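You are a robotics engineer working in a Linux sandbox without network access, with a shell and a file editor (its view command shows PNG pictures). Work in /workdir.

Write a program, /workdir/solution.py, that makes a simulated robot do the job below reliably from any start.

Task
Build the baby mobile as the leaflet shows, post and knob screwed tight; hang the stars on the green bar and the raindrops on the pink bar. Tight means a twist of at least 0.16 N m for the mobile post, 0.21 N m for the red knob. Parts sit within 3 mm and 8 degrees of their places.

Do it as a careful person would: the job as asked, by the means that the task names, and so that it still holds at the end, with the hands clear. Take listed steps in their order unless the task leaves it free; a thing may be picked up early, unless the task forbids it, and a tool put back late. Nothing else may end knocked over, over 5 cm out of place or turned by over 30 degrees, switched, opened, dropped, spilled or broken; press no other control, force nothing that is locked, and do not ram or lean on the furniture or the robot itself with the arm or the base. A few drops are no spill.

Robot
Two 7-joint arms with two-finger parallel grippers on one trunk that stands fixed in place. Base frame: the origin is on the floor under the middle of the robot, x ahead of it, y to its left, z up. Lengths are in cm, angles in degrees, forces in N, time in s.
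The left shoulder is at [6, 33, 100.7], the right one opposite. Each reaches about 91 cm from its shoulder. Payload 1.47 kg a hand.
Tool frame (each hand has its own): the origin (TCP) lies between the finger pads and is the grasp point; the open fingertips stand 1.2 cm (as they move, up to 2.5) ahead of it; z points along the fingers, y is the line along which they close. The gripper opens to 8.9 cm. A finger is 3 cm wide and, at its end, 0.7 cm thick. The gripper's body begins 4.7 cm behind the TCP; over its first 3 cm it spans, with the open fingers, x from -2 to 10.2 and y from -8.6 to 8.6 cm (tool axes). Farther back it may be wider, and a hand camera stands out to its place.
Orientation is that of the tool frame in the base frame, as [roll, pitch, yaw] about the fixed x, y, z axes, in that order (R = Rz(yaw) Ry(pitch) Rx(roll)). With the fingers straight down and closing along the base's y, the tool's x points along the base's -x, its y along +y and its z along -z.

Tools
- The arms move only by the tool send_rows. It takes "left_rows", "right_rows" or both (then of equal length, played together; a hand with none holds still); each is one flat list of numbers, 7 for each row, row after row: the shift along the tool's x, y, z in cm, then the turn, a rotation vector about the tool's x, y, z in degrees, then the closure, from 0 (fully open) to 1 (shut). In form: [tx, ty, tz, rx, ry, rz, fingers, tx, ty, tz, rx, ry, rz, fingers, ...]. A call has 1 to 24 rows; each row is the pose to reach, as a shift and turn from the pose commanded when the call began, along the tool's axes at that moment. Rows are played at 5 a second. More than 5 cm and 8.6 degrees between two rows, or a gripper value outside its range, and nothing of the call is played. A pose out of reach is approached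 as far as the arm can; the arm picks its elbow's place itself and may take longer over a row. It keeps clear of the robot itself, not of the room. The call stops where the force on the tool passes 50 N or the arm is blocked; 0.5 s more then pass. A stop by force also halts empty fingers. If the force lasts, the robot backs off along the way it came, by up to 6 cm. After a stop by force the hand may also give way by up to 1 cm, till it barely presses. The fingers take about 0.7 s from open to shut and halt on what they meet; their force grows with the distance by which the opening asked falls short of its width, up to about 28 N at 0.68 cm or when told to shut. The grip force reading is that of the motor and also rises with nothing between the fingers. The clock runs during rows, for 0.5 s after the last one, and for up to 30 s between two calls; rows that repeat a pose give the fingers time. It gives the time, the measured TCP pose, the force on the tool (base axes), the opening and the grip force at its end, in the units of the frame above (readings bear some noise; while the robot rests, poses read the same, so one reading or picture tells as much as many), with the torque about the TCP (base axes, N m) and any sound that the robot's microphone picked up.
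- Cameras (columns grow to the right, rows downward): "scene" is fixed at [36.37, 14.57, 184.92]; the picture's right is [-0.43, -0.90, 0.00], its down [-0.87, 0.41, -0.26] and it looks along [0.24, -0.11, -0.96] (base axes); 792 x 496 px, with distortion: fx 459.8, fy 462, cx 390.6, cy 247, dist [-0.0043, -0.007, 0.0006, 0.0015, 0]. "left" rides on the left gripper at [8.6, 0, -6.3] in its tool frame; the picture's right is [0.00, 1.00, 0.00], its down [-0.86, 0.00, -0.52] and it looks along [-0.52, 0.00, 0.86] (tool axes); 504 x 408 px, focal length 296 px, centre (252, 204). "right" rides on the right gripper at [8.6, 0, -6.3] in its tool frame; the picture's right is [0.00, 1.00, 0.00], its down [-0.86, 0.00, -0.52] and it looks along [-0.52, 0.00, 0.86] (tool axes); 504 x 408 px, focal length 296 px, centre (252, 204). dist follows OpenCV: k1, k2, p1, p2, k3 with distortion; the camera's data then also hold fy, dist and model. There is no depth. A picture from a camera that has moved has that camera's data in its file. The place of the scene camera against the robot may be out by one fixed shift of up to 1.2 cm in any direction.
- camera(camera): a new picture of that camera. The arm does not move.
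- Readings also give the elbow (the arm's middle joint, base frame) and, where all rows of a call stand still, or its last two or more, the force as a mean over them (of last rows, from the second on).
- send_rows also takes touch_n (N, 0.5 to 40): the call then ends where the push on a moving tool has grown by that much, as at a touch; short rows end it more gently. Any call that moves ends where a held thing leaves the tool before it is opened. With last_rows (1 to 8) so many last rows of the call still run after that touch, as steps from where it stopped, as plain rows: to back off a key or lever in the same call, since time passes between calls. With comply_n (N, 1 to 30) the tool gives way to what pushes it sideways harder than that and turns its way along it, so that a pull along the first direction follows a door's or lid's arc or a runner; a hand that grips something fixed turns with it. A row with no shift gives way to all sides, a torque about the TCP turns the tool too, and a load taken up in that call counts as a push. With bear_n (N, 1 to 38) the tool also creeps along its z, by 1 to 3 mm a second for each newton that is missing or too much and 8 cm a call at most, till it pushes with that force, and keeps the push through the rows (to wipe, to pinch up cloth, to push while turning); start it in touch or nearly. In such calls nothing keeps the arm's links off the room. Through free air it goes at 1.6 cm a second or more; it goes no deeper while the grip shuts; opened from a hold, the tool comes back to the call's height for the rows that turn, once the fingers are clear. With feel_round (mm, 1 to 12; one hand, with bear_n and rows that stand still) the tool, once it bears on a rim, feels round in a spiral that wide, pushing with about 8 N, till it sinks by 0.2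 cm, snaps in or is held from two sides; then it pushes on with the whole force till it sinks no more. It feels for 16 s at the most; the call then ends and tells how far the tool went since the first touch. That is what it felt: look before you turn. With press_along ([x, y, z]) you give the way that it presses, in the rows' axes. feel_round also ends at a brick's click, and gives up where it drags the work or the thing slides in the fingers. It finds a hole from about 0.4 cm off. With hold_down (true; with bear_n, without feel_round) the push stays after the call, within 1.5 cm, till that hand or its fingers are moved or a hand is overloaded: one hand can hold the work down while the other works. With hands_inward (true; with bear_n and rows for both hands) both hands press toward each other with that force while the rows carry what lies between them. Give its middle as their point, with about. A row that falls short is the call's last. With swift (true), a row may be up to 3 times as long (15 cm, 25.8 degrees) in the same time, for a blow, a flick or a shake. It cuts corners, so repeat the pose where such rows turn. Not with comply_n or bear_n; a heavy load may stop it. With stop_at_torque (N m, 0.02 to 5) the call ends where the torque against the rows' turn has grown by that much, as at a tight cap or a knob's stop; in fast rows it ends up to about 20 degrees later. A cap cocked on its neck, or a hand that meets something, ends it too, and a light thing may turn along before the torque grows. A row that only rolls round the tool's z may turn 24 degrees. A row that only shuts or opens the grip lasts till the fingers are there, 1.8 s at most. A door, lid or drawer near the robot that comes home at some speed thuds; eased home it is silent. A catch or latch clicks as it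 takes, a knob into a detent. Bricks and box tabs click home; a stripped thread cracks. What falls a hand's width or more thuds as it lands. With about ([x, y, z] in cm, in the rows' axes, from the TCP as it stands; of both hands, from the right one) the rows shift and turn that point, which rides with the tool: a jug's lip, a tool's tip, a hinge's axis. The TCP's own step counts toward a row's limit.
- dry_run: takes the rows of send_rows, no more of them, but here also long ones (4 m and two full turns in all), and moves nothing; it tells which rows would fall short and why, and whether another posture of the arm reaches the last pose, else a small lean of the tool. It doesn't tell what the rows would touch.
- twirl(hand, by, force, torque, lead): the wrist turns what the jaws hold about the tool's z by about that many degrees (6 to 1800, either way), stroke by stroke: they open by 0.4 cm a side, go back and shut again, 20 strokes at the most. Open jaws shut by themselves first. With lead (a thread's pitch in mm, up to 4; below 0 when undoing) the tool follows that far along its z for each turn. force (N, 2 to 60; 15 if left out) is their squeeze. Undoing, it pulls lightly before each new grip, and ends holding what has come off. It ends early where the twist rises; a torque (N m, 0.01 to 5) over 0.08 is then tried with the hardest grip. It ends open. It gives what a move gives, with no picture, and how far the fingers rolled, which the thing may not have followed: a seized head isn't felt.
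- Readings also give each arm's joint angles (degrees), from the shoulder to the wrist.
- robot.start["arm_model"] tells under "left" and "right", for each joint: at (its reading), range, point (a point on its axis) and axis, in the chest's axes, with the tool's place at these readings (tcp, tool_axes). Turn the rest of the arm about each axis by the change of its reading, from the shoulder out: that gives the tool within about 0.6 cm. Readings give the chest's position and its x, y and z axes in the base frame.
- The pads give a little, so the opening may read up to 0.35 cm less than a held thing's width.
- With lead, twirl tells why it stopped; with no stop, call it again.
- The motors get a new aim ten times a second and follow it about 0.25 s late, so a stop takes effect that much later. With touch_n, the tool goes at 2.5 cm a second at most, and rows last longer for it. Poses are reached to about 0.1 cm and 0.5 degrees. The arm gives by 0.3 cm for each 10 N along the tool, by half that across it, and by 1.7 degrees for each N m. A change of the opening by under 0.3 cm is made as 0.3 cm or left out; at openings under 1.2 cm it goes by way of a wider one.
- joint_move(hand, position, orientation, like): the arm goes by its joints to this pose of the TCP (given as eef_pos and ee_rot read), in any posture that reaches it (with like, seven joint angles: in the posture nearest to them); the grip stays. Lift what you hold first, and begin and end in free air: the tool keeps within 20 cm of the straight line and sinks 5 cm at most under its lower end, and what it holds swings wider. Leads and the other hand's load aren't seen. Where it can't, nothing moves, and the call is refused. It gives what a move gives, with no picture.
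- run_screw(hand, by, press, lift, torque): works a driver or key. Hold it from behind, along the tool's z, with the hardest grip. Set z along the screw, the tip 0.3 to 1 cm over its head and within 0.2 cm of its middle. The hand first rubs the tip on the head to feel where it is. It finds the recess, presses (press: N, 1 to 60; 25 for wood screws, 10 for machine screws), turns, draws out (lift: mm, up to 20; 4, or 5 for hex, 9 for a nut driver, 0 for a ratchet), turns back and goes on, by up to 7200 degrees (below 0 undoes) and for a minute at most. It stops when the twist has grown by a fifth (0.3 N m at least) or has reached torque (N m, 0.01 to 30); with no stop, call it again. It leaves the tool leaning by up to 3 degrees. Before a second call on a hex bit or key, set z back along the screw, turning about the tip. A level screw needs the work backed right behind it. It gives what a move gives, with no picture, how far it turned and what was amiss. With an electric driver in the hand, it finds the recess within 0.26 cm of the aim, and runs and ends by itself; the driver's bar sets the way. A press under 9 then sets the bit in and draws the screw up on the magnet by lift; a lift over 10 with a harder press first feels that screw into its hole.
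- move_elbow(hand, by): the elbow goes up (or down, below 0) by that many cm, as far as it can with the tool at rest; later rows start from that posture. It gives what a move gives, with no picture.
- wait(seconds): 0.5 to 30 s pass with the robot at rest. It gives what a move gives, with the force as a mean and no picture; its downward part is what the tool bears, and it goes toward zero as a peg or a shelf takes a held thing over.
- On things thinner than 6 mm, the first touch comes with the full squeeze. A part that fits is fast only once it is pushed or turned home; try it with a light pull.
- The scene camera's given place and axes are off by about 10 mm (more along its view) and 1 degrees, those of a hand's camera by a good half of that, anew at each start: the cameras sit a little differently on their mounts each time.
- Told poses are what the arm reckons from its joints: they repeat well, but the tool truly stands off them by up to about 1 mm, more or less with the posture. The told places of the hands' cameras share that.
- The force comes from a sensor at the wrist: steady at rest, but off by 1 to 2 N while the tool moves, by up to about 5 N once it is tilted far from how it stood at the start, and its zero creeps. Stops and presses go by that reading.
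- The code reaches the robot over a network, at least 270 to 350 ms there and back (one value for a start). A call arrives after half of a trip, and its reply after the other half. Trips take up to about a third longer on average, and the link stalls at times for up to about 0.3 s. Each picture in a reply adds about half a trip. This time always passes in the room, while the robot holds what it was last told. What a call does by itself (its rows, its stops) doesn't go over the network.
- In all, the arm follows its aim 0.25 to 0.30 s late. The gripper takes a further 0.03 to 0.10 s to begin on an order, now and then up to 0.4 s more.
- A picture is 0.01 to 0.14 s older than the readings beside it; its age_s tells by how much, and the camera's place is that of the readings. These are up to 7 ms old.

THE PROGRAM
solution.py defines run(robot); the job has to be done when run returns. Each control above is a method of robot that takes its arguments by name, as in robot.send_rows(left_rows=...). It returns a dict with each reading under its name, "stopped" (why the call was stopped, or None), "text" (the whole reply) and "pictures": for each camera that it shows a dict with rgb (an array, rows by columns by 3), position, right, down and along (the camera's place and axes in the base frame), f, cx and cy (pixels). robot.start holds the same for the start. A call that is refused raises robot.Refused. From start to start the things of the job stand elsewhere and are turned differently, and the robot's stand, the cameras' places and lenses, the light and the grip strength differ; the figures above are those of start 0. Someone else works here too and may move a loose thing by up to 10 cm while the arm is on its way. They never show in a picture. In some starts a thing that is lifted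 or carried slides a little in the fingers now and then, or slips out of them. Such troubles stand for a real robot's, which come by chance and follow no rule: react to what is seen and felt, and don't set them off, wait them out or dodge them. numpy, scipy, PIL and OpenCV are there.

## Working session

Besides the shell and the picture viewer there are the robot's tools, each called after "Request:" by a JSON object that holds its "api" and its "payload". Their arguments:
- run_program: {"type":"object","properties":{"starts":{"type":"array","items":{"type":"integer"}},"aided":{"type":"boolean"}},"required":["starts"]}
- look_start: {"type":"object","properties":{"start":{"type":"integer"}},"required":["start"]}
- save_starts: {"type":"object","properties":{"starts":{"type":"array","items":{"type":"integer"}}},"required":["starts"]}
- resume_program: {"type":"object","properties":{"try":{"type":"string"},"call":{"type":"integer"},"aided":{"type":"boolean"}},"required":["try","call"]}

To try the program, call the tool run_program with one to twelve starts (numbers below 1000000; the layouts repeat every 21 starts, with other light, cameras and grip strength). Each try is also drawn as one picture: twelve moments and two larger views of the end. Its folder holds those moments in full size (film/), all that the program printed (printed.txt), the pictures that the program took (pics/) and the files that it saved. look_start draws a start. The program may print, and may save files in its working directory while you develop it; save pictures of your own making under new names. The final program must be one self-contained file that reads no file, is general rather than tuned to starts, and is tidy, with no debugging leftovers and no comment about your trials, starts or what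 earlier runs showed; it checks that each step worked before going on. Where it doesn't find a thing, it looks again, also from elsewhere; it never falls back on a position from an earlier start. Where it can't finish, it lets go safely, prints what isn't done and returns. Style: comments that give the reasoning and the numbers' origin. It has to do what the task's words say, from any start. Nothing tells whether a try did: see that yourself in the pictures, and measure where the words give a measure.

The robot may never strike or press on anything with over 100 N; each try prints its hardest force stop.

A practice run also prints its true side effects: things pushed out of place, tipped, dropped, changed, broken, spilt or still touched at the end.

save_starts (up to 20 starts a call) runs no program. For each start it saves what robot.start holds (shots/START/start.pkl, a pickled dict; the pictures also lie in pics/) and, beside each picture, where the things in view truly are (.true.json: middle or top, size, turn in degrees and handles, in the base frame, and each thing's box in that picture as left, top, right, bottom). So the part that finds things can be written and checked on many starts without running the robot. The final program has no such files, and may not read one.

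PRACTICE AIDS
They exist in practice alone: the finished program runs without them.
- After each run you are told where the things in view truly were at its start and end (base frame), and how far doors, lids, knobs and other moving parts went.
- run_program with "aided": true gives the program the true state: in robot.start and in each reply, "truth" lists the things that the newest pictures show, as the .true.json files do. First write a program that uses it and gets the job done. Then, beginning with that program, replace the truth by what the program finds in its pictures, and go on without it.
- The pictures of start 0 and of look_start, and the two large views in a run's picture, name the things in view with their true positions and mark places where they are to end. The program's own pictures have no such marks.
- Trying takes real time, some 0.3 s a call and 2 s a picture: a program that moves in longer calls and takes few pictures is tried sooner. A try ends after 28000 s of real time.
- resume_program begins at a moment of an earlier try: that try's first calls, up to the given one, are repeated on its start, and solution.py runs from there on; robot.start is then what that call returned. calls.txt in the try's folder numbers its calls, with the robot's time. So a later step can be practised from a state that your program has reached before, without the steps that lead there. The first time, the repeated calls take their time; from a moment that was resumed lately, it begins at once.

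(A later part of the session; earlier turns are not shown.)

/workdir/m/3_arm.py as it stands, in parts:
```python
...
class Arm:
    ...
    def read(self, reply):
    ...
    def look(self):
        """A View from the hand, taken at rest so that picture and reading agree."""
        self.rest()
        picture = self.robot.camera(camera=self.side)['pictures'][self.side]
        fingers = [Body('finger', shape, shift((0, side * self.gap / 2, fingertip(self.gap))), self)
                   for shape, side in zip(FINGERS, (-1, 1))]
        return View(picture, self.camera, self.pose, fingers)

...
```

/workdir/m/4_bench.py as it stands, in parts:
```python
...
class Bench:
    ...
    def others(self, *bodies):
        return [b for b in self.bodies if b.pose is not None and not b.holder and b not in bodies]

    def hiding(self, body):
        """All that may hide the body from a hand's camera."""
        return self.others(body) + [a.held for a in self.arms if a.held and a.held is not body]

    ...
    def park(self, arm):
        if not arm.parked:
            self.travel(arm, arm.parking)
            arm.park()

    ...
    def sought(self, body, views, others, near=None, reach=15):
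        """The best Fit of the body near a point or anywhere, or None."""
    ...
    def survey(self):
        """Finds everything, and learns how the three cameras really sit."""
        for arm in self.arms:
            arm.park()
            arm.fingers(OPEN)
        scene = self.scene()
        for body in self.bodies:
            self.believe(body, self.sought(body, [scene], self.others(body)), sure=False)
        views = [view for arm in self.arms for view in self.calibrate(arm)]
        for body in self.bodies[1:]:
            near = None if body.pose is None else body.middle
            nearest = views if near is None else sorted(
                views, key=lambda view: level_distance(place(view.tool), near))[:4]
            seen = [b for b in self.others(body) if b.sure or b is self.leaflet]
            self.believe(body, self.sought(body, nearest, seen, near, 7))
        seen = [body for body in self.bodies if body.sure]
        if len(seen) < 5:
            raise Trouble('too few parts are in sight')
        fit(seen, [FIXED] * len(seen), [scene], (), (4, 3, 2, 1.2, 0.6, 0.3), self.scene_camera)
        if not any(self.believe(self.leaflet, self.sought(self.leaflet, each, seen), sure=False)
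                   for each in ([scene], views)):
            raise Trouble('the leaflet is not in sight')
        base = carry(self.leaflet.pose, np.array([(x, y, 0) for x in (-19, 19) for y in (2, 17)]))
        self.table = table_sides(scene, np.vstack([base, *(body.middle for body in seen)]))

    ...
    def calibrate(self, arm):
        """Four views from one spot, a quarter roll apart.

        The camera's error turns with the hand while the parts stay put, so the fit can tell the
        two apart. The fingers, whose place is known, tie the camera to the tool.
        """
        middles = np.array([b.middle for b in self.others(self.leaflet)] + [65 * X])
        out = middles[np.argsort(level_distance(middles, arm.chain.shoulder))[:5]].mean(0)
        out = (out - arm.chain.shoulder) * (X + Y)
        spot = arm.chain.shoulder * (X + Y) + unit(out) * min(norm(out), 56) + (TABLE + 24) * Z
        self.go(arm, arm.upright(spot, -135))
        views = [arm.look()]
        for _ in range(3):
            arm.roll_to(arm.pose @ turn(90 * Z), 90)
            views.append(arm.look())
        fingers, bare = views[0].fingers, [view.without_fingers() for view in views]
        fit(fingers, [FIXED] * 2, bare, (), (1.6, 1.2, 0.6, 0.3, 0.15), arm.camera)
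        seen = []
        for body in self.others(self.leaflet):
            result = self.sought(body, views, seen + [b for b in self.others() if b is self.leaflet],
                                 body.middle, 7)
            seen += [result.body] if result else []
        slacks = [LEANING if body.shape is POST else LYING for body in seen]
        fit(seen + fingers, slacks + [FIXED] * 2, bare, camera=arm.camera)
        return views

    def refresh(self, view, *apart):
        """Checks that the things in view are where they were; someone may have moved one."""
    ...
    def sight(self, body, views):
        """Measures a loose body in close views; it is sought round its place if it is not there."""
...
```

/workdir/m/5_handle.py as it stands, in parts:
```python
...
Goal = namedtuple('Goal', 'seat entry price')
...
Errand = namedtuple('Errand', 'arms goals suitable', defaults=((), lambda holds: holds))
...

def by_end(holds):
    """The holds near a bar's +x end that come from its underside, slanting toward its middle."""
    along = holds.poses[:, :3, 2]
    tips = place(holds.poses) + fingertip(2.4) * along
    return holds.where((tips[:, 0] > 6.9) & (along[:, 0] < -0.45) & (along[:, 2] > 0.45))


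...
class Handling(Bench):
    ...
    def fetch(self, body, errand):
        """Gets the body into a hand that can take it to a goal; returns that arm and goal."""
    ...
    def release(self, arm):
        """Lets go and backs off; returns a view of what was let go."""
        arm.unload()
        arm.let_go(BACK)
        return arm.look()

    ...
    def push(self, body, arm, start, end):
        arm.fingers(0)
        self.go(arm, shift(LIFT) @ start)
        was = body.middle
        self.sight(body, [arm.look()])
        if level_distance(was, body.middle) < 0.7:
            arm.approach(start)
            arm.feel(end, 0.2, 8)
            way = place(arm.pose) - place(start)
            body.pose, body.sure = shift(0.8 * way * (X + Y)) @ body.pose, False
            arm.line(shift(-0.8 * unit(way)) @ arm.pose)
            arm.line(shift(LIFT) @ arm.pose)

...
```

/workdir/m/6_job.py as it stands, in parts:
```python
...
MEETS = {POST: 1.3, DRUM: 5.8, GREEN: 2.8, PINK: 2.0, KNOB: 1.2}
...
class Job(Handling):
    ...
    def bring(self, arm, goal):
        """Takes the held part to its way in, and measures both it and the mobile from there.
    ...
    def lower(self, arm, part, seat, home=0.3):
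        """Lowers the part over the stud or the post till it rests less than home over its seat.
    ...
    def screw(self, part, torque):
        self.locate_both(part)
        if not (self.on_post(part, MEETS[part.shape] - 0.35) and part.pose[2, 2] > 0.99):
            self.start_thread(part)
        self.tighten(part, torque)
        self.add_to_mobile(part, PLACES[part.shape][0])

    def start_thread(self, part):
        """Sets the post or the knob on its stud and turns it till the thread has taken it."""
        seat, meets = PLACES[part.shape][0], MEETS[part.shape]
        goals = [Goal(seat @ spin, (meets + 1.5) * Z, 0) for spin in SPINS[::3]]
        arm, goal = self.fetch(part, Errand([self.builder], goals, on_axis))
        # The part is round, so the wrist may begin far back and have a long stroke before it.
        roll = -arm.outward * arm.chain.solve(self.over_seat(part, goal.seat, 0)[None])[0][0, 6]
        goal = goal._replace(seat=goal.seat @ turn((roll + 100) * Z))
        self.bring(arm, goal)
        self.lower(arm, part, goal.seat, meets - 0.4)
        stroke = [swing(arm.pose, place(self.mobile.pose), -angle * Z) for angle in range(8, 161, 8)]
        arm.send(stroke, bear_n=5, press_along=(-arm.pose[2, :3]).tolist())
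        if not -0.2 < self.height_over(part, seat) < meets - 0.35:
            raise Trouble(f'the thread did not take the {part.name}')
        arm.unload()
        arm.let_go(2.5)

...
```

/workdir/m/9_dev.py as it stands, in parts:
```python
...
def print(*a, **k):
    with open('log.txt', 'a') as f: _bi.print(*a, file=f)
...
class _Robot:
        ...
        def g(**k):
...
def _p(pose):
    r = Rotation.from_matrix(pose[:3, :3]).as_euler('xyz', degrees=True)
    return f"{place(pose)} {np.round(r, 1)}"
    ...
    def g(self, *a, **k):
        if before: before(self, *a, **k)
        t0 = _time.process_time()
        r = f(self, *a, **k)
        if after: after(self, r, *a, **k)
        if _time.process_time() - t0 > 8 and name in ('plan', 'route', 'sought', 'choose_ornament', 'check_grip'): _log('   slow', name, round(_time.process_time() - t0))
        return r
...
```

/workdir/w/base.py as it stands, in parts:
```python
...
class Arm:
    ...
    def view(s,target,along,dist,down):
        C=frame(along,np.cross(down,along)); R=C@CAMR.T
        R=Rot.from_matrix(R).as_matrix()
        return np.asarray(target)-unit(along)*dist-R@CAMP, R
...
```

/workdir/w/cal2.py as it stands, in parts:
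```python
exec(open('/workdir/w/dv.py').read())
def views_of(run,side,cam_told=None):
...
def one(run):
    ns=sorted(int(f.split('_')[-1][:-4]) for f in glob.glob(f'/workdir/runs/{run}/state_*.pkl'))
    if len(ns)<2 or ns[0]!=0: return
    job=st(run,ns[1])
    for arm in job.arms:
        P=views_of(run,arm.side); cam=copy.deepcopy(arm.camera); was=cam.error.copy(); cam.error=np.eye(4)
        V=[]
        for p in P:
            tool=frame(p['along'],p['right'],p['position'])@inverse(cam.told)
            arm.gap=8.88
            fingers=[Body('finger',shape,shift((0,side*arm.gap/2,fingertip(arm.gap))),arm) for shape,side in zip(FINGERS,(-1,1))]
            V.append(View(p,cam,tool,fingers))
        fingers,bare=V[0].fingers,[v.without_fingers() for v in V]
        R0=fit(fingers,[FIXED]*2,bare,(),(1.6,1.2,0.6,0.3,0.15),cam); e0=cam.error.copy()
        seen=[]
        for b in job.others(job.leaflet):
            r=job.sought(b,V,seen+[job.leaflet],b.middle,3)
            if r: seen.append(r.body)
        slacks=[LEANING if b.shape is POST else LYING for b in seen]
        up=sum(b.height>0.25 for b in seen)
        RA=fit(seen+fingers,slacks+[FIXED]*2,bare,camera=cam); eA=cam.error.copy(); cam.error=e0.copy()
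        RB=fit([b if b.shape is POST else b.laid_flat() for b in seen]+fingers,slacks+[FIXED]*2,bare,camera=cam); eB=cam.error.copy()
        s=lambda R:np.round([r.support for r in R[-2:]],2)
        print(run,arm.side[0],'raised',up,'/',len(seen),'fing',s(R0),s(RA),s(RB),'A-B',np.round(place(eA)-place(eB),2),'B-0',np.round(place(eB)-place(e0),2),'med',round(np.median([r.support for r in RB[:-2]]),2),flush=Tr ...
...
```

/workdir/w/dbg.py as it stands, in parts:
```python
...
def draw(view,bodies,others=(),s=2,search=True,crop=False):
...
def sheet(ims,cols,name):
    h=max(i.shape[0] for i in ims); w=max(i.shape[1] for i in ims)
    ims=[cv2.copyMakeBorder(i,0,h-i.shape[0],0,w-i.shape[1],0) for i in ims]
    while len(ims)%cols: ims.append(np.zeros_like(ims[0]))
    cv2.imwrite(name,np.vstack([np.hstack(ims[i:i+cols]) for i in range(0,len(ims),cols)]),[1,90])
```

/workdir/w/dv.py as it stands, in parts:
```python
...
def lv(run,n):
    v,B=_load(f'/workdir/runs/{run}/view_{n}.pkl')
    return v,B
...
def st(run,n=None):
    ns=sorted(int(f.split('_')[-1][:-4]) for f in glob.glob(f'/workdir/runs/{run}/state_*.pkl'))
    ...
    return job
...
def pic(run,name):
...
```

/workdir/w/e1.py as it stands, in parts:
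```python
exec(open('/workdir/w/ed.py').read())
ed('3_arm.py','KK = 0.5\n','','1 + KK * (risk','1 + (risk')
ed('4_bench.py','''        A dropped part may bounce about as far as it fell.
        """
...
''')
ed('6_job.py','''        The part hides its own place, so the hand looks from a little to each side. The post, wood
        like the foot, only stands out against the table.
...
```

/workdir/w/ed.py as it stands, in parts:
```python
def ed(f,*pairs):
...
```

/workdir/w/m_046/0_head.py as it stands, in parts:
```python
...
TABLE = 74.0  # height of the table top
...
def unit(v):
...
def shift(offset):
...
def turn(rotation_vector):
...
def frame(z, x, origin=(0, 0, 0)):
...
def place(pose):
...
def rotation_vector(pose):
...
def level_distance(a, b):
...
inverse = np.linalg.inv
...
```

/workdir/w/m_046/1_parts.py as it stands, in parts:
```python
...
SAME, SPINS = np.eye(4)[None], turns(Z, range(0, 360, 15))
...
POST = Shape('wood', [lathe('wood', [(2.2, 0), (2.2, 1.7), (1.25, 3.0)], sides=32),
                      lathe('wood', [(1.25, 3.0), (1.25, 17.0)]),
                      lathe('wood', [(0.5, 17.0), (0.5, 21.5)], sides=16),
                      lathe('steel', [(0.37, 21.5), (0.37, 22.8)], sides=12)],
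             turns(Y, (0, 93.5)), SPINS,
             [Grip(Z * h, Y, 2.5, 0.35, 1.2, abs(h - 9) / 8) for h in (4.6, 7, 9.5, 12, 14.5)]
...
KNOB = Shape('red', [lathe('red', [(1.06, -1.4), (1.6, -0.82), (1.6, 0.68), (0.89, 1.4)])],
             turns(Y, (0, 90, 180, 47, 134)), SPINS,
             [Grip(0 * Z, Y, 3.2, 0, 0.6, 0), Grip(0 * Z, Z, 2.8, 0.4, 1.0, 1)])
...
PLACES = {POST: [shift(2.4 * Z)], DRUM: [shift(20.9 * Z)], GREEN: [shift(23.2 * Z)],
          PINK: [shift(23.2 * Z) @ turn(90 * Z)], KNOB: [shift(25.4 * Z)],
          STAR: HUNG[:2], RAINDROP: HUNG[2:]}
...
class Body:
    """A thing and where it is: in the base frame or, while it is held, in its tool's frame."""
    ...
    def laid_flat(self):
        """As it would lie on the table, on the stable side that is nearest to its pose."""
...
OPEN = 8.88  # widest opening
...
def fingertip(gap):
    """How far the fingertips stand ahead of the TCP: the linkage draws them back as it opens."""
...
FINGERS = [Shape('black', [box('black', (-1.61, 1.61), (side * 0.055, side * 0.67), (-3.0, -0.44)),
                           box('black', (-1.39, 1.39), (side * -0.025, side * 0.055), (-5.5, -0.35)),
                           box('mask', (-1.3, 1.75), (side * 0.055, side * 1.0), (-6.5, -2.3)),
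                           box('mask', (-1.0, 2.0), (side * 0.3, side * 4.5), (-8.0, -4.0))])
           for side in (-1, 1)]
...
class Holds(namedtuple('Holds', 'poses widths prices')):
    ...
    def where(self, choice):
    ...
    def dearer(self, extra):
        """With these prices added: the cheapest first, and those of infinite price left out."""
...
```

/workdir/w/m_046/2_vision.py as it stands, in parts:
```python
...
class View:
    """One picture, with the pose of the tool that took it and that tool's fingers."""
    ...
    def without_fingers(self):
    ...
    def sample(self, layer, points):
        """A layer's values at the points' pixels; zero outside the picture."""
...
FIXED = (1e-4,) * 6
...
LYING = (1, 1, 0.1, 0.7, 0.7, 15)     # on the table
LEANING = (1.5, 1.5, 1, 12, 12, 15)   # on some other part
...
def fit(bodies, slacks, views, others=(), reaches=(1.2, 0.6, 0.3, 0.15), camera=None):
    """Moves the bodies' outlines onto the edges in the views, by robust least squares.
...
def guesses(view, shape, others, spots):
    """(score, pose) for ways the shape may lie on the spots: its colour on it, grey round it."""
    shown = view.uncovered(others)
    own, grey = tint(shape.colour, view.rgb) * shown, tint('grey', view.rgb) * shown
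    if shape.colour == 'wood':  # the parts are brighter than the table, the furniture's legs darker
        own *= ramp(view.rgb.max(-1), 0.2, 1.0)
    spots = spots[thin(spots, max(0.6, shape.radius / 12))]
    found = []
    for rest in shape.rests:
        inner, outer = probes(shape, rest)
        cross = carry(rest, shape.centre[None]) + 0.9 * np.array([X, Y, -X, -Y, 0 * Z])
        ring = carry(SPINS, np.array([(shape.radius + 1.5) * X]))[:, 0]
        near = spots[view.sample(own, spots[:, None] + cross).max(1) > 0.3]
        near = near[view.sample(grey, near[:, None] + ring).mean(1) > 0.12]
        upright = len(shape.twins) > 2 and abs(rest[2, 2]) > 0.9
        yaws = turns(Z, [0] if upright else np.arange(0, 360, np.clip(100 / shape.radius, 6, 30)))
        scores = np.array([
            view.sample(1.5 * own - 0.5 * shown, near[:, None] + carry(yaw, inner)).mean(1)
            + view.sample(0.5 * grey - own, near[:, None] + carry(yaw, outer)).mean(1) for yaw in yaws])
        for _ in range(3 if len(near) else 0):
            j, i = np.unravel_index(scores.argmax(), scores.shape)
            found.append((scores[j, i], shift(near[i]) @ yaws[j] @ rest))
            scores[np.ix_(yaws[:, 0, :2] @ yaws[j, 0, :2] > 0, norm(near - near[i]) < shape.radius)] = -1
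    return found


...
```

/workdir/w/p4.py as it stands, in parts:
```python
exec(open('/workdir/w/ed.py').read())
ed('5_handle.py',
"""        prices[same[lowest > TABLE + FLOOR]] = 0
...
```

```bash
cd /workdir; pkill -f cal2.py; cat > /tmp/e.py <<'E'
exec(open('/workdir/w/ed.py').read())
ed('4_bench.py', """        slacks = [LEANING if body.shape is POST else LYING for body in seen]
        fit(seen + fingers, slacks + [FIXED] * 2, bare, camera=arm.camera)
        return views
""", """        # To a tilted camera all parts seem raised, but only the post can lean on another.
        seen = [body if body.shape is POST else body.laid_flat() for body in seen]
        slacks = [LEANING if body.shape is POST else LYING for body in seen]
        fit(seen + fingers, slacks + [FIXED] * 2, bare, camera=arm.camera)
        return views
""")
E
python /tmp/e.py; ./mk.sh
cat > w/cal3.py <<'E'
exec(open('/workdir/w/dv.py').read())
rng=np.random.default_rng(int(sys.argv[1]))
def one(run):
    ns=sorted(int(f.split('_')[-1][:-4]) for f in glob.glob(f'/workdir/runs/{run}/state_*.pkl'))
    job=st(run,ns[1])
    for arm in job.arms:
        fs=sorted(glob.glob(f'/workdir/runs/{run}/pics/*_{arm.side}.json'))[1:5]
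        P=[pic(run,os.path.basename(f)[:-5]) for f in fs]; cam=copy.deepcopy(arm.camera); truth=cam.told@cam.error
        V=[]
        for p in P:
            tool=frame(p['along'],p['right'],p['position'])@inverse(cam.told)
            arm.gap=8.88
            fingers=[Body('finger',shape,shift((0,side*arm.gap/2,fingertip(arm.gap))),arm) for shape,side in zip(FINGERS,(-1,1))]
            V.append(View(p,cam,tool,fingers))
        r=unit(rng.normal(size=3)*(1,1,0.5))*1.3; t=unit(rng.normal(size=3))*1.5
        cam.told=truth@shift(t)@turn(r); cam.error=np.eye(4)
        fingers,bare=V[0].fingers,[v.without_fingers() for v in V]
        R0=fit(fingers,[FIXED]*2,bare,(),(1.6,1.2,0.6,0.3,0.15),cam)
        seen=[]
        for b in job.others(job.leaflet):
            q=job.sought(b,V,seen+[job.leaflet],b.middle,3)
            if q: seen.append(q.body)
        slacks=[LEANING if b.shape is POST else LYING for b in seen]
        up=sum(b.height>0.25 for b in seen)
        RB=fit([b if b.shape is POST else b.laid_flat() for b in seen]+fingers,slacks+[FIXED]*2,bare,camera=cam)
        s=lambda R:np.round([r.support for r in R[-2:]],2)
        e=inverse(truth)@cam.told@cam.error
        print(run,arm.side[0],np.round(r,1),np.round(t,1),'raised',up,'/',len(seen),'fing',s(R0),s(RB),'left',np.round(place(e),2),np.round(rotation_vector(e),2),'med',round(np.median([r.support for r in RB[:-2]]),2),flush=True)
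runs=sorted(r.split('/')[-1] for r in glob.glob('/workdir/runs/049*')+glob.glob('/workdir/runs/046*'))[::-1]
for run in runs[int(sys.argv[1])::2][:30]:
    try: one(run)
    except Exception as e: print(run,'ERR',repr(e)[:100])
E
export OMP_NUM_THREADS=1; (python w/cal3.py 0 > w/cal0.txt 2>&1 &); (python w/cal3.py 1 > w/cal1.txt 2>&1 &); sleep 500; cat w/cal0.txt w/cal1.txt
```

```text
2531 solution.py
049_start188 l [ 0.4 -0.5  1.1] [ 0.2 -1.2  0.8] raised 0 / 10 fing [0.81 0.91] [0.81 0.91] left [ 0.03  0.01 -0.01] [ 0.08 -0.11  0.14] med 0.86
049_start188 r [ 1.   0.7 -0.3] [-1.3 -0.7  0. ] raised 0 / 9 fing [0.94 0.79] [0.94 0.79] left [-0.02 -0.01  0.02] [-0.09  0.04 -0.11] med 0.88
049_start186 l [-1.3 -0.1 -0.3] [-1.1 -0.8 -0.5] raised 5 / 10 fing [0.8  0.88] [0.79 0.88] left [ 0.    0.   -0.02] [ 0.03 -0.05 -0.03] med 0.94
049_start186 r [ 0.5  1.2 -0.1] [ 1.3 -0.6  0.3] raised 0 / 10 fing [0.84 0.75] [0.84 0.75] left [-0.06 -0.01  0.02] [-0.03  0.21 -0.18] med 0.94
049_start184 l [ 1.2  0.1 -0.5] [-1.3 -0.7  0.3] raised 0 / 10 fing [0.91 0.9 ] [0.91 0.9 ] left [-0.06  0.04 -0.03] [ 0.29  0.28 -0.11] med 0.92
049_start184 r [-1.3 -0.3 -0.1] [1.2 0.5 0.8] raised 6 / 9 fing [0.91 0.88] [0.9  0.88] left [ 0.   -0.01 -0.01] [-0.03 -0.02  0.02] med 0.89
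049_start182 l [-1.1 -0.2  0.7] [ 0.9 -0.8  0.9] raised 4 / 10 fing [0.81 0.88] [0.8  0.88] left [-0.   -0.03  0.01] [-0.17  0.07  0.1 ] med 0.92
049_start182 r [1.1 0.7 0.1] [-0.2  0.9  1.2] raised 0 / 9 fing [0.87 0.84] [0.88 0.84] left [-0.05  0.03 -0.02] [ 0.22  0.18 -0.11] med 0.93
049_start180 l [1.  0.8 0.1] [-1.3 -0.   0.7] raised 0 / 9 fing [0.85 0.95] [0.85 0.94] left [-0.04  0.01  0.02] [ 0.02  0.18 -0.07] med 0.93
049_start180 r [-1.2  0.4  0.2] [ 0.7 -1.2 -0.7] raised 1 / 8 fing [0.92 0.85] [0.92 0.85] left [-0.06  0.02 -0.01] [ 0.09  0.26 -0.01] med 0.89
049_start178 l [-0.4 -1.   0.7] [-1.1  0.8 -0.6] raised 0 / 9 fing [0.85 0.86] [0.85 0.86] left [ 0.03 -0.   -0.02] [-0.03 -0.03  0.25] med 0.93
049_start178 r [1.  0.8 0.2] [-1.4  0.   0.4] raised 0 / 10 fing [0.82 0.83] [0.82 0.83] left [-0.04  0.03 -0.01] [ 0.21  0.15 -0.1 ] med 0.9
046_start176 l [ 0.9 -0.5  0.8] [-1.1 -0.6  0.8] raised 0 / 10 fing [0.79 0.86] [0.79 0.86] left [0.04 0.01 0.02] [ 0.1  -0.23  0.  ] med 0.92
046_start176 r [0.  1.3 0.1] [-0.7 -0.4 -1.2] raised 0 / 10 fing [0.83 0.76] [0.84 0.76] left [-0.05 -0.02 -0.01] [-0.13  0.2  -0.15] med 0.91
046_start171 l [-1.1  0.6  0.3] [ 0.9 -0.5  1.1] raised 5 / 9 fing [0.81 0.92] [0.81 0.92] left [ 0.04 -0.02 -0.02] [-0.04 -0.21 -0.04] med 0.92
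046_start171 r [-0.2  1.3 -0.2] [-0.9  0.3  1.2] raised 0 / 10 fing [0.89 0.86] [0.89 0.86] left [-0.02 -0.01 -0.01] [-0.05  0.03 -0.13] med 0.91
046_start168 l [ 0.2 -0.8 -1. ] [-1.2  0.4  0.8] raised 0 / 10 fing [0.89 0.97] [0.89 0.97] left [-0.04 -0.   -0.01] [ 0.01  0.17 -0.04] med 0.93
046_start168 r [-0.2 -1.2  0.5] [-1.2 -0.7  0.6] raised 7 / 10 fing [0.93 0.85] [0.92 0.84] left [ 0.03  0.04 -0.03] [ 0.37 -0.1   0.11] med 0.92
046_start166 l [-1.3  0.2 -0.2] [ 0.7 -0.5  1.3] raised 5 / 9 fing [0.78 0.86] [0.79 0.86] left [ 0.02 -0.   -0.  ] [-0.01 -0.16 -0.12] med 0.93
046_start166 r [ 0.7 -0.8  0.7] [0.7 0.8 1.1] raised 0 / 9 fing [0.91 0.8 ] [0.91 0.8 ] left [0.07 0.02 0.02] [ 0.08 -0.22  0.26] med 0.89
046_start164 l [0.9 0.9 0. ] [-1.3 -0.1 -0.7] raised 0 / 8 fing [0.82 0.96] [0.83 0.95] left [-0.02 -0.02  0.01] [-0.2   0.01 -0.17] med 0.93
046_start164 r [-1.3  0.2 -0.3] [-1.  -1.   0.3] raised 3 / 7 fing [0.85 0.82] [0.85 0.81] left [-0.01  0.01  0.  ] [ 0.09  0.05 -0.03] med 0.94
046_start162 l [ 0.3  1.3 -0. ] [0.7 1.  0.8] raised 0 / 10 fing [0.84 0.91] [0.84 0.91] left [-0.01  0.   -0.02] [ 0.04  0.01 -0.04] med 0.94
046_start162 r [-1.2  0.6  0.1] [0.9 0.8 0.8] raised 7 / 10 fing [0.89 0.87] [0.89 0.88] left [-0.02  0.01 -0.02] [ 0.06  0.04 -0.07] med 0.92
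049_start187 l [0.5 1.2 0.2] [-1.2  0.8  0.4] raised 0 / 7 fing [0.89 0.98] [0.88 0.97] left [-0.01 -0.03  0.  ] [-0.24 -0.04 -0.16] med 0.9
049_start187 r [-0.9  0.9  0.3] [0.7 0.1 1.3] raised 6 / 9 fing [0.88 0.9 ] [0.89 0.91] left [-0.02 -0.02  0.  ] [-0.1   0.09 -0.04] med 0.92
049_start185 l [-1.2 -0.3 -0.4] [ 1.3  0.1 -0.7] raised 5 / 10 fing [0.84 0.95] [0.84 0.95] left [ 0.04 -0.02  0.01] [-0.15 -0.19 -0.01] med 0.94
049_start185 r [-1.2 -0.4  0. ] [-0.2  1.2  0.9] raised 5 / 10 fing [0.87 0.85] [0.86 0.85] left [-0.02  0.    0.01] [ 0.01  0.1  -0.05] med 0.88
049_start183 l [-1.1 -0.7 -0. ] [-1.2  0.6  0.6] raised 5 / 10 fing [0.82 0.91] [0.82 0.91] left [-0.01  0.02  0.01] [0.15 0.08 0.04] med 0.96
049_start183 r [ 1.1 -0.6 -0.1] [1.4 0.4 0.4] raised 0 / 9 fing [0.86 0.82] [0.86 0.82] left [ 0.02  0.03 -0.02] [ 0.22 -0.04  0.11] med 0.94
049_start181 l [-0.4 -1.2  0.1] [ 0.1 -1.3 -0.7] raised 5 / 10 fing [0.79 0.87] [0.77 0.86] left [ 0.07  0.01 -0.02] [ 0.15 -0.32  0.1 ] med 0.91
049_start181 r [-0.1 -1.3 -0.1] [ 0.3  0.1 -1.5] raised 0 / 8 fing [0.93 0.84] [0.92 0.84] left [ 0.02  0.01 -0.01] [ 0.03 -0.01  0.2 ] med 0.91
049_start179 l [0.7 1.1 0.2] [-1.   0.9 -0.6] raised 0 / 9 fing [0.82 0.85] [0.82 0.85] left [-0.03  0.01  0.01] [ 0.04  0.07 -0.12] med 0.9
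049_start179 r [ 0.8 -1.   0.4] [-0.  -1.5 -0.4] raised 0 / 10 fing [0.94 0.78] [0.94 0.78] left [ 0.01 -0.    0.  ] [-0.05  0.03  0.16] med 0.88
049_start177 l [ 0.1  0.6 -1.1] [-1.4  0.2 -0.6] raised 0 / 10 fing [0.87 0.95] [0.86 0.95] left [-0.02  0.02 -0.  ] [ 0.13  0.01 -0.21] med 0.92
049_start177 r [ 0.3  0.9 -0.9] [ 0.3  1.4 -0.3] raised 0 / 9 fing [0.89 0.87] [0.89 0.87] left [-0.    0.02  0.  ] [ 0.1  -0.04 -0.1 ] med 0.93
046_start174 l [-0.9  0.9  0.1] [ 0.8 -0.3 -1.3] raised 3 / 10 fing [0.75 0.88] [0.76 0.86] left [ 0.01 -0.02  0.01] [-0.13 -0.02  0.02] med 0.92
046_start174 r [-0.2 -1.   0.8] [ 0.1 -1.2 -0.9] raised 5 / 9 fing [0.93 0.8 ] [0.92 0.8 ] left [ 0.07  0.02 -0.01] [ 0.13 -0.26  0.18] med 0.94
046_start169 l [ 1.   0.8 -0.4] [-0.   1.   1.1] raised 0 / 8 fing [0.84 0.89] [0.84 0.89] left [-0.03 -0.02  0.02] [-0.15  0.08 -0.13] med 0.93
046_start169 r [ 1.2  0.4 -0.1] [-0.2  0.6 -1.4] raised 0 / 8 fing [0.87 0.82] [0.87 0.81] left [-0.02  0.01 -0.01] [ 0.03  0.09 -0.03] med 0.9
046_start167 l [-0.2  0.1 -1.3] [ 0.4 -0.9  1.1] raised 4 / 10 fing [0.81 0.94] [0.8  0.94] left [-0.07  0.04 -0.02] [ 0.27  0.3  -0.15] med 0.91
046_start167 r [-0.2  1.   0.9] [ 0.3 -0.7 -1.3] raised 2 / 10 fing [0.93 0.81] [0.93 0.82] left [ 0.02  0.04 -0.01] [ 0.3  -0.1  -0.03] med 0.89
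046_start165 l [ 1.3 -0.1 -0.2] [ 0.2 -0.3  1.4] raised 0 / 9 fing [0.79 0.87] [0.79 0.87] left [ 0.01  0.01 -0.01] [ 0.11 -0.05 -0.01] med 0.95
046_start165 r [ 0.1  0.  -1.3] [ 0.5 -1.2  0.8] raised 5 / 10 fing [0.86 0.78] [0.86 0.77] left [ 0.01  0.06 -0.06] [ 0.46 -0.1  -0.16] med 0.92
046_start163 l [ 0.8 -0.8 -0.6] [ 0.3  1.4 -0.5] raised 0 / 9 fing [0.84 0.88] [0.84 0.89] left [-0.03  0.02 -0.01] [0.16 0.22 0.04] med 0.94
046_start163 r [-1.1  0.5 -0.4] [-0.9 -0.6  1. ] raised 2 / 7 fing [0.93 0.87] [0.94 0.87] left [-0.01  0.   -0.01] [ 0.04  0.01 -0.06] med 0.94
046_start161 l [-1.1  0.7 -0.2] [-1.  -0.4 -1.1] raised 5 / 10 fing [0.78 0.87] [0.78 0.87] left [-0.06 -0.   -0.  ] [-0.03  0.22 -0.15] med 0.94
046_start161 r [ 0.  -1.2 -0.6] [ 1.5 -0.1 -0.1] raised 0 / 10 fing [0.86 0.79] [0.86 0.79] left [ 0.05 -0.    0.01] [-0.06 -0.25  0.06] med 0.92
```

```bash
cd /workdir; cat > /tmp/e.py <<'E'
exec(open('/workdir/w/ed.py').read())
ed('5_handle.py', """        self.sight(body, [arm.look()])
        if level_distance(was, body.middle) < 0.7:""", """        self.refresh(arm.look())
        if level_distance(was, body.middle) < 0.7:""")
ed('2_vision.py', """        near = spots[view.sample(own, spots[:, None] + cross).max(1) > 0.3]
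""", """        # Of a part that lies across the foot, only the ends stand out.
        near = spots[(view.sample(own, spots[:, None] + cross).max(1) > 0.3) | (spots[:, 2] > TABLE)]
""")
ed('4_bench.py', """        for arm in self.arms:
            self.park(arm)
        hint =""", """        for arm in self.arms:
            self.park(arm)
            if not arm.held:
                arm.fingers(OPEN)  # they would hide a part of the view
        hint =""")
E
python /tmp/e.py; ./mk.sh; cat > /tmp/a.py <<'E'
exec(open('/workdir/w/dv.py').read())
run='050_start196'
job=st(run,202)
ns=sorted(int(g.split('_')[-1][:-4]) for g in glob.glob(f'/workdir/runs/{run}/view_*.pkl'))
ims=[]
for pair in ((108,111),(198,202),(208,212),(216,219)):
    V=[lv(run,n)[0] for n in pair if n in ns]
    if not V: continue
    t=time.time(); r=job.sought(job.post,V,job.hiding(job.post))
    print(pair,r and (_p(r.body.pose),r.body.middle,round(r.support,2),round(r.worth,1)),time.time()-t)
    if r: ims+=[draw(v,[r.body],job.hiding(job.post),s=1) for v in V]
for f in sorted(glob.glob(f'/workdir/runs/{run}/pics/*_scene.json'))[2:5]:
    v=View(pic(run,os.path.basename(f)[:-5]),job.scene_camera); r=job.sought(job.post,[v],job.others(job.post)); print(f[-14:],r and (r.body.middle,round(r.support,2),round(r.worth,1)))
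if ims: sheet(ims,3,'/workdir/w/o.jpg')
E
OMP_NUM_THREADS=1 python /tmp/a.py
```

```text
2534 solution.py
(108, 111) ('[52.52 20.55 77.8 ] [-125.    89.5 -174.4]', array([59.95, 11.9 , 77.75]), np.float64(0.84), np.float64(6.7)) 1.7861461639404297
(198, 202) ('[52.43 20.85 78.67] [-180.    86.6  130.1]', array([59.75, 12.14, 78.  ]), np.float64(0.84), np.float64(5.9)) 1.0022087097167969
(208, 212) None 1.0756711959838867
(216, 219) ('[50.15 74.62 76.3 ] [-180.    86.5  178.4]', array([61.52, 74.3 , 75.61]), np.float64(0.48), np.float64(1.1)) 0.4873178005218506
091_scene.json (array([73.43, 71.48, 75.6 ]), np.float64(0.54), np.float64(1.0))
193_scene.json (array([73.45, 71.46, 75.6 ]), np.float64(0.54), np.float64(1.0))
119_scene.json (array([73.45, 71.47, 75.6 ]), np.float64(0.53), np.float64(1.0))
```

```bash
cd /workdir; awk '$2>236 && $2<250' runs/050_start196/calls.txt; ls runs/050_start196 | grep state | sort -t_ -k2 -n | head -8; echo '{"views":1,"until":5,"resume":["/workdir/runs/050_start196/state_95.pkl"]}' > w/cfg.json; grep -n "STEP" runs/050_start189/log.txt runs/050_start190/log.txt runs/050_start194/log.txt runs/050_start195/log.txt | grep -E "screw knob"
```

```text
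93 240.0 s send_rows
94 241.2 s send_rows
95 244.1 s send_rows
96 248.7 s send_rows
state_0.pkl
state_50.pkl
state_72.pkl
state_95.pkl
state_190.pkl
state_303.pkl
state_403.pkl
state_504.pkl
runs/050_start189/log.txt:164:[371 705s] === STEP 8 screw knob 0.21
runs/050_start190/log.txt:168:[359 695s] === STEP 8 screw knob 0.21
runs/050_start194/log.txt:186:[384 749s] === STEP 8 screw knob 0.21
runs/050_start195/log.txt:161:[347 681s] === STEP 8 screw knob 0.21
```

Request:
{"api": "resume_program", "payload": {"try": "050_start196", "call": 95, "aided": true}}

```text
start 196: the program ran to its end; ended at 602 s after 206 calls; force stops 0; side effects: none; picture: runs/051_start196/film.png
truly, at the start (base frame, cm): mobile foot middle [70.6, -4.0, 75.9], turned 3.0 degrees; mobile drum middle [75.5, 23.2, 75.5], turned 100.0 degrees; green cross bar middle [51.4, 25.6, 74.8], turned -86.0 degrees; pink cross bar middle [59.0, 33.6, 74.8], turned 101.0 degrees; wooden star middle [57.0, -23.5, 74.8], turned -117.0 degrees; wooden star middle [72.1, -30.8, 74.8], turned -84.0 degrees; wooden raindrop middle [54.9, -36.4, 74.8], turned -97.0 degrees; wooden raindrop middle [71.8, -19.9, 74.8], turned -88.0 degrees; mobile post middle [56.0, -1.0, 75.6], turned -69.0 degrees; red knob middle [68.1, 19.7, 75.4], turned -138.0 degrees
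truly, at the end (base frame, cm): mobile foot middle [63.0, 11.0, 75.9], turned 3.0 degrees; mobile drum middle [62.9, 11.1, 94.9], turned 72.0 degrees; green cross bar middle [51.5, 25.6, 74.8], turned -85.0 degrees; pink cross bar middle [59.0, 33.6, 74.8], turned 101.0 degrees; wooden star middle [57.0, -23.5, 74.8], turned -117.0 degrees; wooden star middle [72.1, -30.8, 74.8], turned -84.0 degrees; wooden raindrop middle [54.9, -36.4, 74.8], turned -97.0 degrees; wooden raindrop middle [71.8, -19.9, 74.8], turned -88.0 degrees; mobile post middle [63.0, 11.0, 87.8], turned 84.0 degrees; red knob middle [68.1, 19.7, 75.4], turned -138.0 degrees
```

```bash
cd /workdir; grep -vE "^\[[0-9]+ [0-9]+s\]   send" runs/051_start196/log.txt | head -40 | cut -c1-190; grep -A42 "STEP 8" runs/050_start195/log.txt | cut -c1-200
```

```text
resumed /workdir/runs/050_start196/state_95.pkl 0.10242640687119547
Done: looking round.
Done: finding the parts.
Done: placing the foot.
Done: making room.
[95 244s] === STEP 4 screw post 0.16
[95 244s] find post
[108 270s]   believe post None
[114 283s]   believe post True sup 0.91 n 165 [52.53 20.51 77.89] [-123.4   88.7 -172.5]  err [-0.01  0.09  0.05] tyaw 41.0 ttilt 91
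[114 283s] start_thread post
[114 283s] move_aside post 
[114 283s] take left post 
[118 311s]   believe post True sup 0.94 n 93 [52.47 20.48 77.89] [-122.7   88.7 -171.9]  err [-0.1   0.04  0.05] tyaw 41.0 ttilt 91
[121 314s]   believe post True sup 0.95 n 193 [52.5  20.47 77.94] [-126.7   88.7 -176.1]  err [-0.08  0.02  0.08] tyaw 41.0 ttilt 91
[127 323s]   grip left True 2.48/2.5 23.8 [55.48 16.4  79.3 ] [-165.1   15.6  -45.6] F [-0.4  0.  -0.3]
[130 327s] set_down left 
[134 336s]   believe post True sup 0.93 n 75 [-4.36  0.01  2.72] [136.6 -68.6  45.3] held err [-0.01  0.12  0.06] tyaw 10.0 ttilt 0
[134 336s]   in hand [-4.45 -0.    2.75] [136.6 -68.7  45.5] first [-4.41  0.    2.75] [137.2 -68.4  44.7] err [-0.01  0.1  -0.03] tyaw 10.0 ttilt 0
[140 346s]   believe post True sup 0.97 n 138 [62.49 50.   73.98] [  0.2   0.1 -90.5]  err [-0.05  0.18 -0.02] tyaw 10.0 ttilt 0
[140 346s] take left post 
[143 354s]   believe post True sup 0.89 n 110 [62.56 49.87 74.01] [  0.2   0.2 -91.3]  err [0.02 0.04 0.01] tyaw 10.0 ttilt 0
[146 357s]   believe post True sup 0.94 n 284 [62.55 49.89 74.04] [  0.2   0.2 -92.7]  err [0.01 0.05 0.04] tyaw 10.0 ttilt 0
[152 367s]   grip left True 2.48/2.5 23.9 [62.49 49.87 92.49] [-180.    -0.6   12.7] F [-0.7  0.2  0. ]
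[157 371s]   believe post True sup 0.97 n 162 [-0.15  0.02 18.43] [179.7   0.1 105. ] held err [-0.02 -0.03 -0.01] tyaw 10.0 ttilt 0
[157 371s]   in hand [-0.13 -0.   18.45] [179.7   0.1 105. ] first [-0.14  0.02 18.41] [179.6   0.2 105. ] err [-0.01 -0.02 -0.03] tyaw 10.0 ttilt 0
[157 371s]   fetched left goal tool [62.9  10.97 94.85] [180.   -0.3 -29.3] in hand [-0.13 -0.   18.45] [179.7   0.1 105. ]
[157 371s] bring left 
[163 381s]   believe post True sup 0.93 n 88 [-0.12  0.01 18.41] [179.7   0.1 105. ] held err [ 0.03 -0.02  0.08] tyaw 74.0 ttilt 0
[163 381s]   in hand [-0.13 -0.   18.45] [179.7   0.1 105. ] first [-0.14  0.02 18.41] [179.6   0.2 105. ] err [ 0.03 -0.03  0.04] tyaw 74.0 ttilt 0
[163 381s]   mobile [62.98 11.05 74.02] [0.  0.  0.5] err [-0.02  0.05 -0.03] tyaw 3.0 ttilt 0
[163 381s] lower left post  0.90
[171 399s] tighten post 0.16
[180 410s]   believe post True sup 0.96 n 206 [63.02 11.04 76.93] [  0.    0.1 173.9]  err [-0.01  0.05  0.13] tyaw -87.0 ttilt 0
[185 418s]   grip left True 2.48/2.5 23.7 [62.95 11.11 95.35] [180.   -0.2 118.6] F [-1.1 -0.1  0.2]
[200 439s]   grip left True 2.48/2.5 23.5 [62.94 11.06 95.3 ] [179.7  -0.3 118.8] F [-0.5  0.3  0.1]
[215 462s]   grip left True 2.48/2.5 24.1 [63.01 11.05 95.24] [-180.    -0.1  118.9] F [-1.8 -0.7  0.4]
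[230 484s]   grip left True 2.48/2.5 24.5 [62.97 11.08 95.02] [180.    0.3 118.9] F [-1.  -0.6 -0.2]
[245 507s]   grip left True 2.48/2.5 24.0 [62.98 11.06 94.99] [179.8   0.1 118.8] F [0.1 0.1 0.7]
[267 538s]   misfit post [-0.    0.02  0.1 ] [0.1 0.  0.2] err [-0.02  0.06  0.  ] tyaw 84.0 ttilt 0
Done: screwing the post tight.
[347 681s] === STEP 8 screw knob 0.21
[347 681s] start_thread knob
[347 681s] move_aside knob 
[347 681s] take left knob 
[351 698s]   believe knob True sup 0.91 n 52 [54.75  0.1  75.38] [-0.  -0.  -1.9]  err [ 0.05  0.   -0.02] tyaw -149.0 ttilt 0
[354 702s]   believe knob True sup 0.93 n 62 [54.4  -6.24 75.36] [-0.1  0.  -1.5]  err [ 0.1   0.06 -0.04] tyaw -156.0 ttilt 0
[357 709s]   believe knob True sup 0.96 n 127 [54.39 -6.24 75.36] [-0.1  0.  -1.5]  err [ 0.09  0.06 -0.04] tyaw -156.0 ttilt 0
[363 720s]   grip left True 3.20/3.2 27.8 [54.12 -6.68 77.24] [ 180.    14.8 -121.4] F [0.  0.5 0.8]
[366 723s] set_down left 
[370 738s]   believe knob True sup 0.79 n 50 [-0.07 -0.02  1.98] [ 169.    -6.3 -119.4] held err [-0.06  0.01  0.  ] tyaw -35.0 ttilt 1
[370 738s]   in hand [-0.03  0.    1.95] [ 167.    -7.4 -119.2] first [-0.16 -0.01  2.03] [ 170.2   -5.5 -119.5] err [-0.01 -0.01  0.02] tyaw -35.0 ttilt 1
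[372 745s]   send {'touch_n': 3.0} stopped in row 12 (left hand): the force on the to [60.54 35.01 77.27] [179.7  14.7   0.1] F [-0.1  0.3  0.9] T [-0.03 -0.08  0.01] h=-24.01
[376 749s]   believe knob True sup 0.93 n 63 [60.03 34.99 75.36] [-0.  -0.  -0.7]  err [-0.07 -0.01 -0.04] tyaw -34.0 ttilt 0
[376 749s] take left knob 
[379 755s]   believe knob True sup 0.91 n 52 [60.08 34.98 75.38] [-0.   0.  -0.4]  err [-0.02 -0.02 -0.02] tyaw -34.0 ttilt 0
[382 759s]   believe knob True sup 0.95 n 111 [60.05 34.97 75.35] [-0.   0.  -0.1]  err [-0.05 -0.03 -0.05] tyaw -34.0 ttilt 0
[388 770s]   grip left True 3.12/3.2 27.6 [60.01 34.92 77.46] [179.8  -0.1  15. ] F [ 0.1 -0.1  0.5]
[393 775s]   believe knob True sup 0.83 n 42 [-0.07 -0.02  2.14] [-179.9   -0.5   15. ] held err [-0.11  0.01 -0.11] tyaw -34.0 ttilt 0
[393 775s]   in hand [ 0.05 -0.    2.11] [180.   -0.1  15. ] first [ 0.01 -0.02  2.08] [-179.9   -0.3   15. ] err [ 0.01  0.02 -0.08] tyaw -34.0 ttilt 0
[393 775s]   fetched left goal tool [ 62.16   9.11 101.51] [180.   -0.1 -27.2] in hand [ 0.05 -0.    2.11] [180.   -0.1  15. ]
[393 775s] bring left 
[399 787s]   believe knob True sup 0.90 n 46 [-0.07 -0.02  2.14] [-179.9   -0.6   15. ] held err [-0.07 -0.1  -0.14] tyaw 29.0 ttilt 0
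[399 787s]   in hand [ 0.05 -0.    2.11] [180.   -0.1  15. ] first [ 0.01 -0.02  2.08] [-179.9   -0.3   15. ] err [-0.03  0.01 -0.11] tyaw 29.0 ttilt 0
[399 787s]   mobile [62.18  8.95 74.05] [   0.     0.  -176.9] err [ 0.08 -0.05  0.  ] tyaw -15.0 ttilt 0
[399 787s] lower left knob  0.80
[404 797s]   send {'touch_n': 2.5} stopped in row 3 (left hand): the force on the too [ 62.12   8.94 102.19] [-179.8    0.    77.4] F [-0.4  0.2  0.7] T [-0.02 -0.01 -0.04] h=0.68
[405 802s]   send {'bear_n': 5}  [ 62.31   9.2  102.13] [-179.6    0.4  -82.9] F [-0.9  3.1  4.4] T [-0.04  0.08  0.02] h=0.62
[407 805s] tighten knob 0.21
[416 816s]   believe knob True sup 0.90 n 116 [ 62.35   9.13 100.07] [  0.3   0.6 -97.9]  err [ 0.05  0.03 -0.03] tyaw -129.0 ttilt 0
[421 824s]   grip left True 3.16/3.2 28.2 [ 62.37   9.11 101.89] [179.9   0.1 117.2] F [0.2 0.3 0.9]
[422 826s]   send {'bear_n': 5}  [ 62.37   9.1  101.89] [179.8   0.2 113.3] F [-0.8  0.6  4.8] T [-0.01  0.06  0.02] 
[423 827s]   send {'bear_n': 5}  [ 62.37   9.1  101.89] [179.7   0.3 109.3] F [-1.5  0.9  4.6] T [0.03 0.05 0.04] 
[424 828s]   send {'bear_n': 5}  [ 62.37   9.1  101.89] [179.6   0.1 105.3] F [-1.8  0.8  4.6] T [-0.02  0.01  0.03] 
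[425 830s]   send {'bear_n': 5}  [ 62.37   9.1  101.88] [179.6   0.  101. ] F [-1.7  0.3  4.5] T [-0.1  -0.01  0.04] 
[426 831s]   send {'bear_n': 5, 'stop_at_torque': 0.09}  [ 62.33   9.11 101.86] [179.7  -0.3  41. ] F [-1.5  0.9  4.3] T [0.04 0.04 0.04] 
[427 833s]   send {'bear_n': 5, 'stop_at_torque': 0.09}  [ 62.33   9.14 101.83] [-180.    -0.4  -18.8] F [-2.4  1.4  5.7] T [-0.06  0.07  0.03] 
[428 835s]   send {'bear_n': 5, 'stop_at_torque': 0.09}  [ 62.34   9.18 101.79] [-179.9   -0.3  -78.8] F [-1.3  1.1  4.4] T [-0.01  0.12  0.03] 
[429 836s]   send {'bear_n': 5, 'stop_at_torque': 0.09}  [ 62.34   9.16 101.76] [-179.7    0.3 -138.9] F [-0.2  1.4  4.6] T [-0.02  0.04  0.04] 
[436 847s]   grip left True 3.16/3.2 27.9 [ 62.31   9.12 101.92] [-179.8    0.   116.9] F [2.3 0.3 0.6]
[437 848s]   send {'bear_n': 5}  [ 62.32   9.13 101.91] [-179.9    0.3  113.1] F [3.1 0.2 4.8] T [-0.07  0.03  0.02] 
[438 850s]   send {'bear_n': 5}  [ 62.33   9.12 101.9 ] [-179.9    0.4  109.2] F [1.6 1.4 4.9] T [-0.04  0.09  0.03] 
[439 851s]   send {'bear_n': 5}  [ 62.32   9.12 101.9 ] [180.    0.3 105. ] F [2.2 0.4 4.7] T [-0.11  0.06  0.01] 
[440 852s]   send {'bear_n': 5}  [ 62.32   9.11 101.89] [179.9   0.5 101.1] F [1.  1.6 4.7] T [-0.07  0.    0.02] 
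```

```bash
cd /workdir; cp -r m w/m_051; cat > /tmp/e.py <<'E'
exec(open('/workdir/w/ed.py').read())
ed('5_handle.py', '''def by_end(holds):''', '''def from_above(holds):
    """The holds that close across the part's axis and slant by 45 degrees at most, the less the better."""
    holds = holds.where((holds.poses[:, 2, 2] < -0.69) & (np.abs(holds.poses[:, 2, 1]) < 0.1))
    return holds.dearer(2 * (1 + holds.poses[:, 2, 2]))


def by_end(holds):''')
ed('6_job.py', '''            self.start_thread(part)
        self.tighten''', '''            self.start_thread(part) if part is self.post else self.set_knob()
        self.tighten''', '''    def start_thread(self, part):''', '''    def set_knob(self):
        seat, meets = PLACES[KNOB][0], MEETS[KNOB]
        goals = [Goal(seat @ spin, (meets + 1.5) * Z, 0) for spin in SPINS[::2]]
        arm, goal = self.fetch(self.knob, Errand(self.arms, goals, from_above))
        self.bring(arm, goal)
        self.lower(arm, self.knob, goal.seat, meets - 0.4)
        self.sight(self.knob, [self.release(arm)]) if 0 else self.release(arm)

    def start_thread(self, part):''')
E
python /tmp/e.py; ./mk.sh; echo '{"views":1,"until":8,"resume":["/workdir/runs/050_start195/state_347.pkl"]}' > w/cfg.json; grep -E "^(346|347|348) " runs/050_start195/calls.txt; for s in 189 190 192 194 197 198 200; do echo $s; grep -A4 "STEP 8" runs/050_start$s/log.txt | cut -c1-120; done
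```

```text
2548 solution.py
346 681.2 s wait
347 681.6 s camera
348 691.5 s send_rows
189
[371 705s] === STEP 8 screw knob 0.21
[371 705s] start_thread knob
[371 705s] take left knob 
[375 713s]   believe knob True sup 0.87 n 50 [62.61 47.61 75.38] [-0.  0. -1.]  err [ 0.01  0.01 -0.02] tyaw -149.0 ttil
[378 718s]   believe knob True sup 0.95 n 112 [62.58 47.59 75.34] [-0.   0.  -5.6]  err [-0.02 -0.01 -0.06] tyaw -149.0 
190
[359 695s] === STEP 8 screw knob 0.21
[359 695s] find knob
[369 716s]   believe knob True sup 0.92 n 96 [72.18 17.89 75.34] [ 0.   0.  -1.9]  err [-0.02 -0.01 -0.06] tyaw -134.0 t
[369 716s] start_thread knob
[369 716s] take left knob 
192
[389 738s] === STEP 8 screw knob 0.21
[389 738s] start_thread knob
[389 738s] move_aside knob 
[389 738s] take left knob 
[394 751s]   believe knob True sup 0.91 n 51 [69.46  7.56 75.4 ] [0.  0.  0.5]  err [ 0.06  0.06 -0.  ] tyaw 142.0 ttilt
194
[384 749s] === STEP 8 screw knob 0.21
[384 749s] start_thread knob
[384 749s] take left knob 
[388 758s]   believe knob True sup 0.91 n 53 [74.43 22.45 75.38] [-0.   0.   0.6]  err [ 0.03 -0.05 -0.02] tyaw -139.0 t
[391 763s]   believe knob True sup 0.96 n 113 [74.38 22.45 75.36] [-0.   0.  -1.9]  err [-0.02 -0.05 -0.04] tyaw -139.0 
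197
[451 893s] === STEP 8 screw knob 0.21
[451 893s] start_thread knob
[451 893s] move_aside knob 
[451 893s] take left knob 
[455 907s]   believe knob True sup 0.91 n 51 [61.96  9.77 75.4 ] [0.  0.  0.4]  err [-0.04  0.07 -0.  ] tyaw 134.0 ttilt
198
[445 842s] === STEP 8 screw knob 0.21
[445 842s] start_thread knob
[445 842s] take left knob 
[449 851s]   believe knob True sup 0.91 n 51 [62.42 50.09 75.38] [-0.   0.   0.2]  err [ 0.02 -0.01 -0.02] tyaw 148.0 tt
[452 856s]   believe knob True sup 0.95 n 110 [62.4  50.06 75.33] [-0.  0.  3.]  err [-0.   -0.04 -0.07] tyaw 148.0 ttil
200
[408 776s] === STEP 8 screw knob 0.21
[408 776s] start_thread knob
[408 776s] move_aside knob 
[408 776s] take left knob 
[412 787s]   believe knob True sup 0.91 n 50 [79.2  15.09 75.38] [0.  0.1 0.3]  err [-0.1   0.09 -0.02] tyaw -119.0 ttil
```

Request:
{"api": "resume_program", "payload": {"try": "050_start195", "call": 347, "aided": true}}

```text
start 195: the program ran to its end; ended at 999 s after 193 calls; force stops 0; side effects: none; picture: runs/052_start195/film.png
truly, at the start (base frame, cm): mobile foot middle [69.2, -2.8, 75.9], turned -11.0 degrees; mobile drum middle [77.5, 31.0, 75.5], turned -174.0 degrees; green cross bar middle [57.5, 37.3, 74.8], turned 49.0 degrees; pink cross bar middle [87.5, 12.8, 74.8], turned -78.0 degrees; wooden star middle [56.7, -17.2, 74.8], turned -74.0 degrees; wooden star middle [76.2, -25.4, 74.8], turned -86.0 degrees; wooden raindrop middle [63.5, -34.1, 74.8], turned -87.0 degrees; wooden raindrop middle [73.5, -16.3, 74.8], turned -89.0 degrees; mobile post middle [67.8, 17.8, 75.6], turned 153.0 degrees; red knob middle [54.7, 0.1, 75.4], turned -149.0 degrees
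truly, at the end (base frame, cm): mobile foot middle [62.3, 8.8, 75.9], turned -38.0 degrees; mobile drum middle [62.3, 8.8, 94.9], turned 128.0 degrees; green cross bar middle [62.2, 8.8, 97.2], turned -28.0 degrees; pink cross bar middle [62.2, 8.8, 97.2], turned -117.0 degrees; wooden star middle [56.7, -17.2, 74.8], turned -74.0 degrees; wooden star middle [76.2, -25.4, 74.8], turned -86.0 degrees; wooden raindrop middle [63.5, -34.1, 74.8], turned -87.0 degrees; wooden raindrop middle [73.5, -16.3, 74.8], turned -89.0 degrees; mobile post middle [62.3, 8.8, 87.8], turned 141.0 degrees; red knob middle [62.3, 8.8, 99.4], turned 87.0 degrees
```

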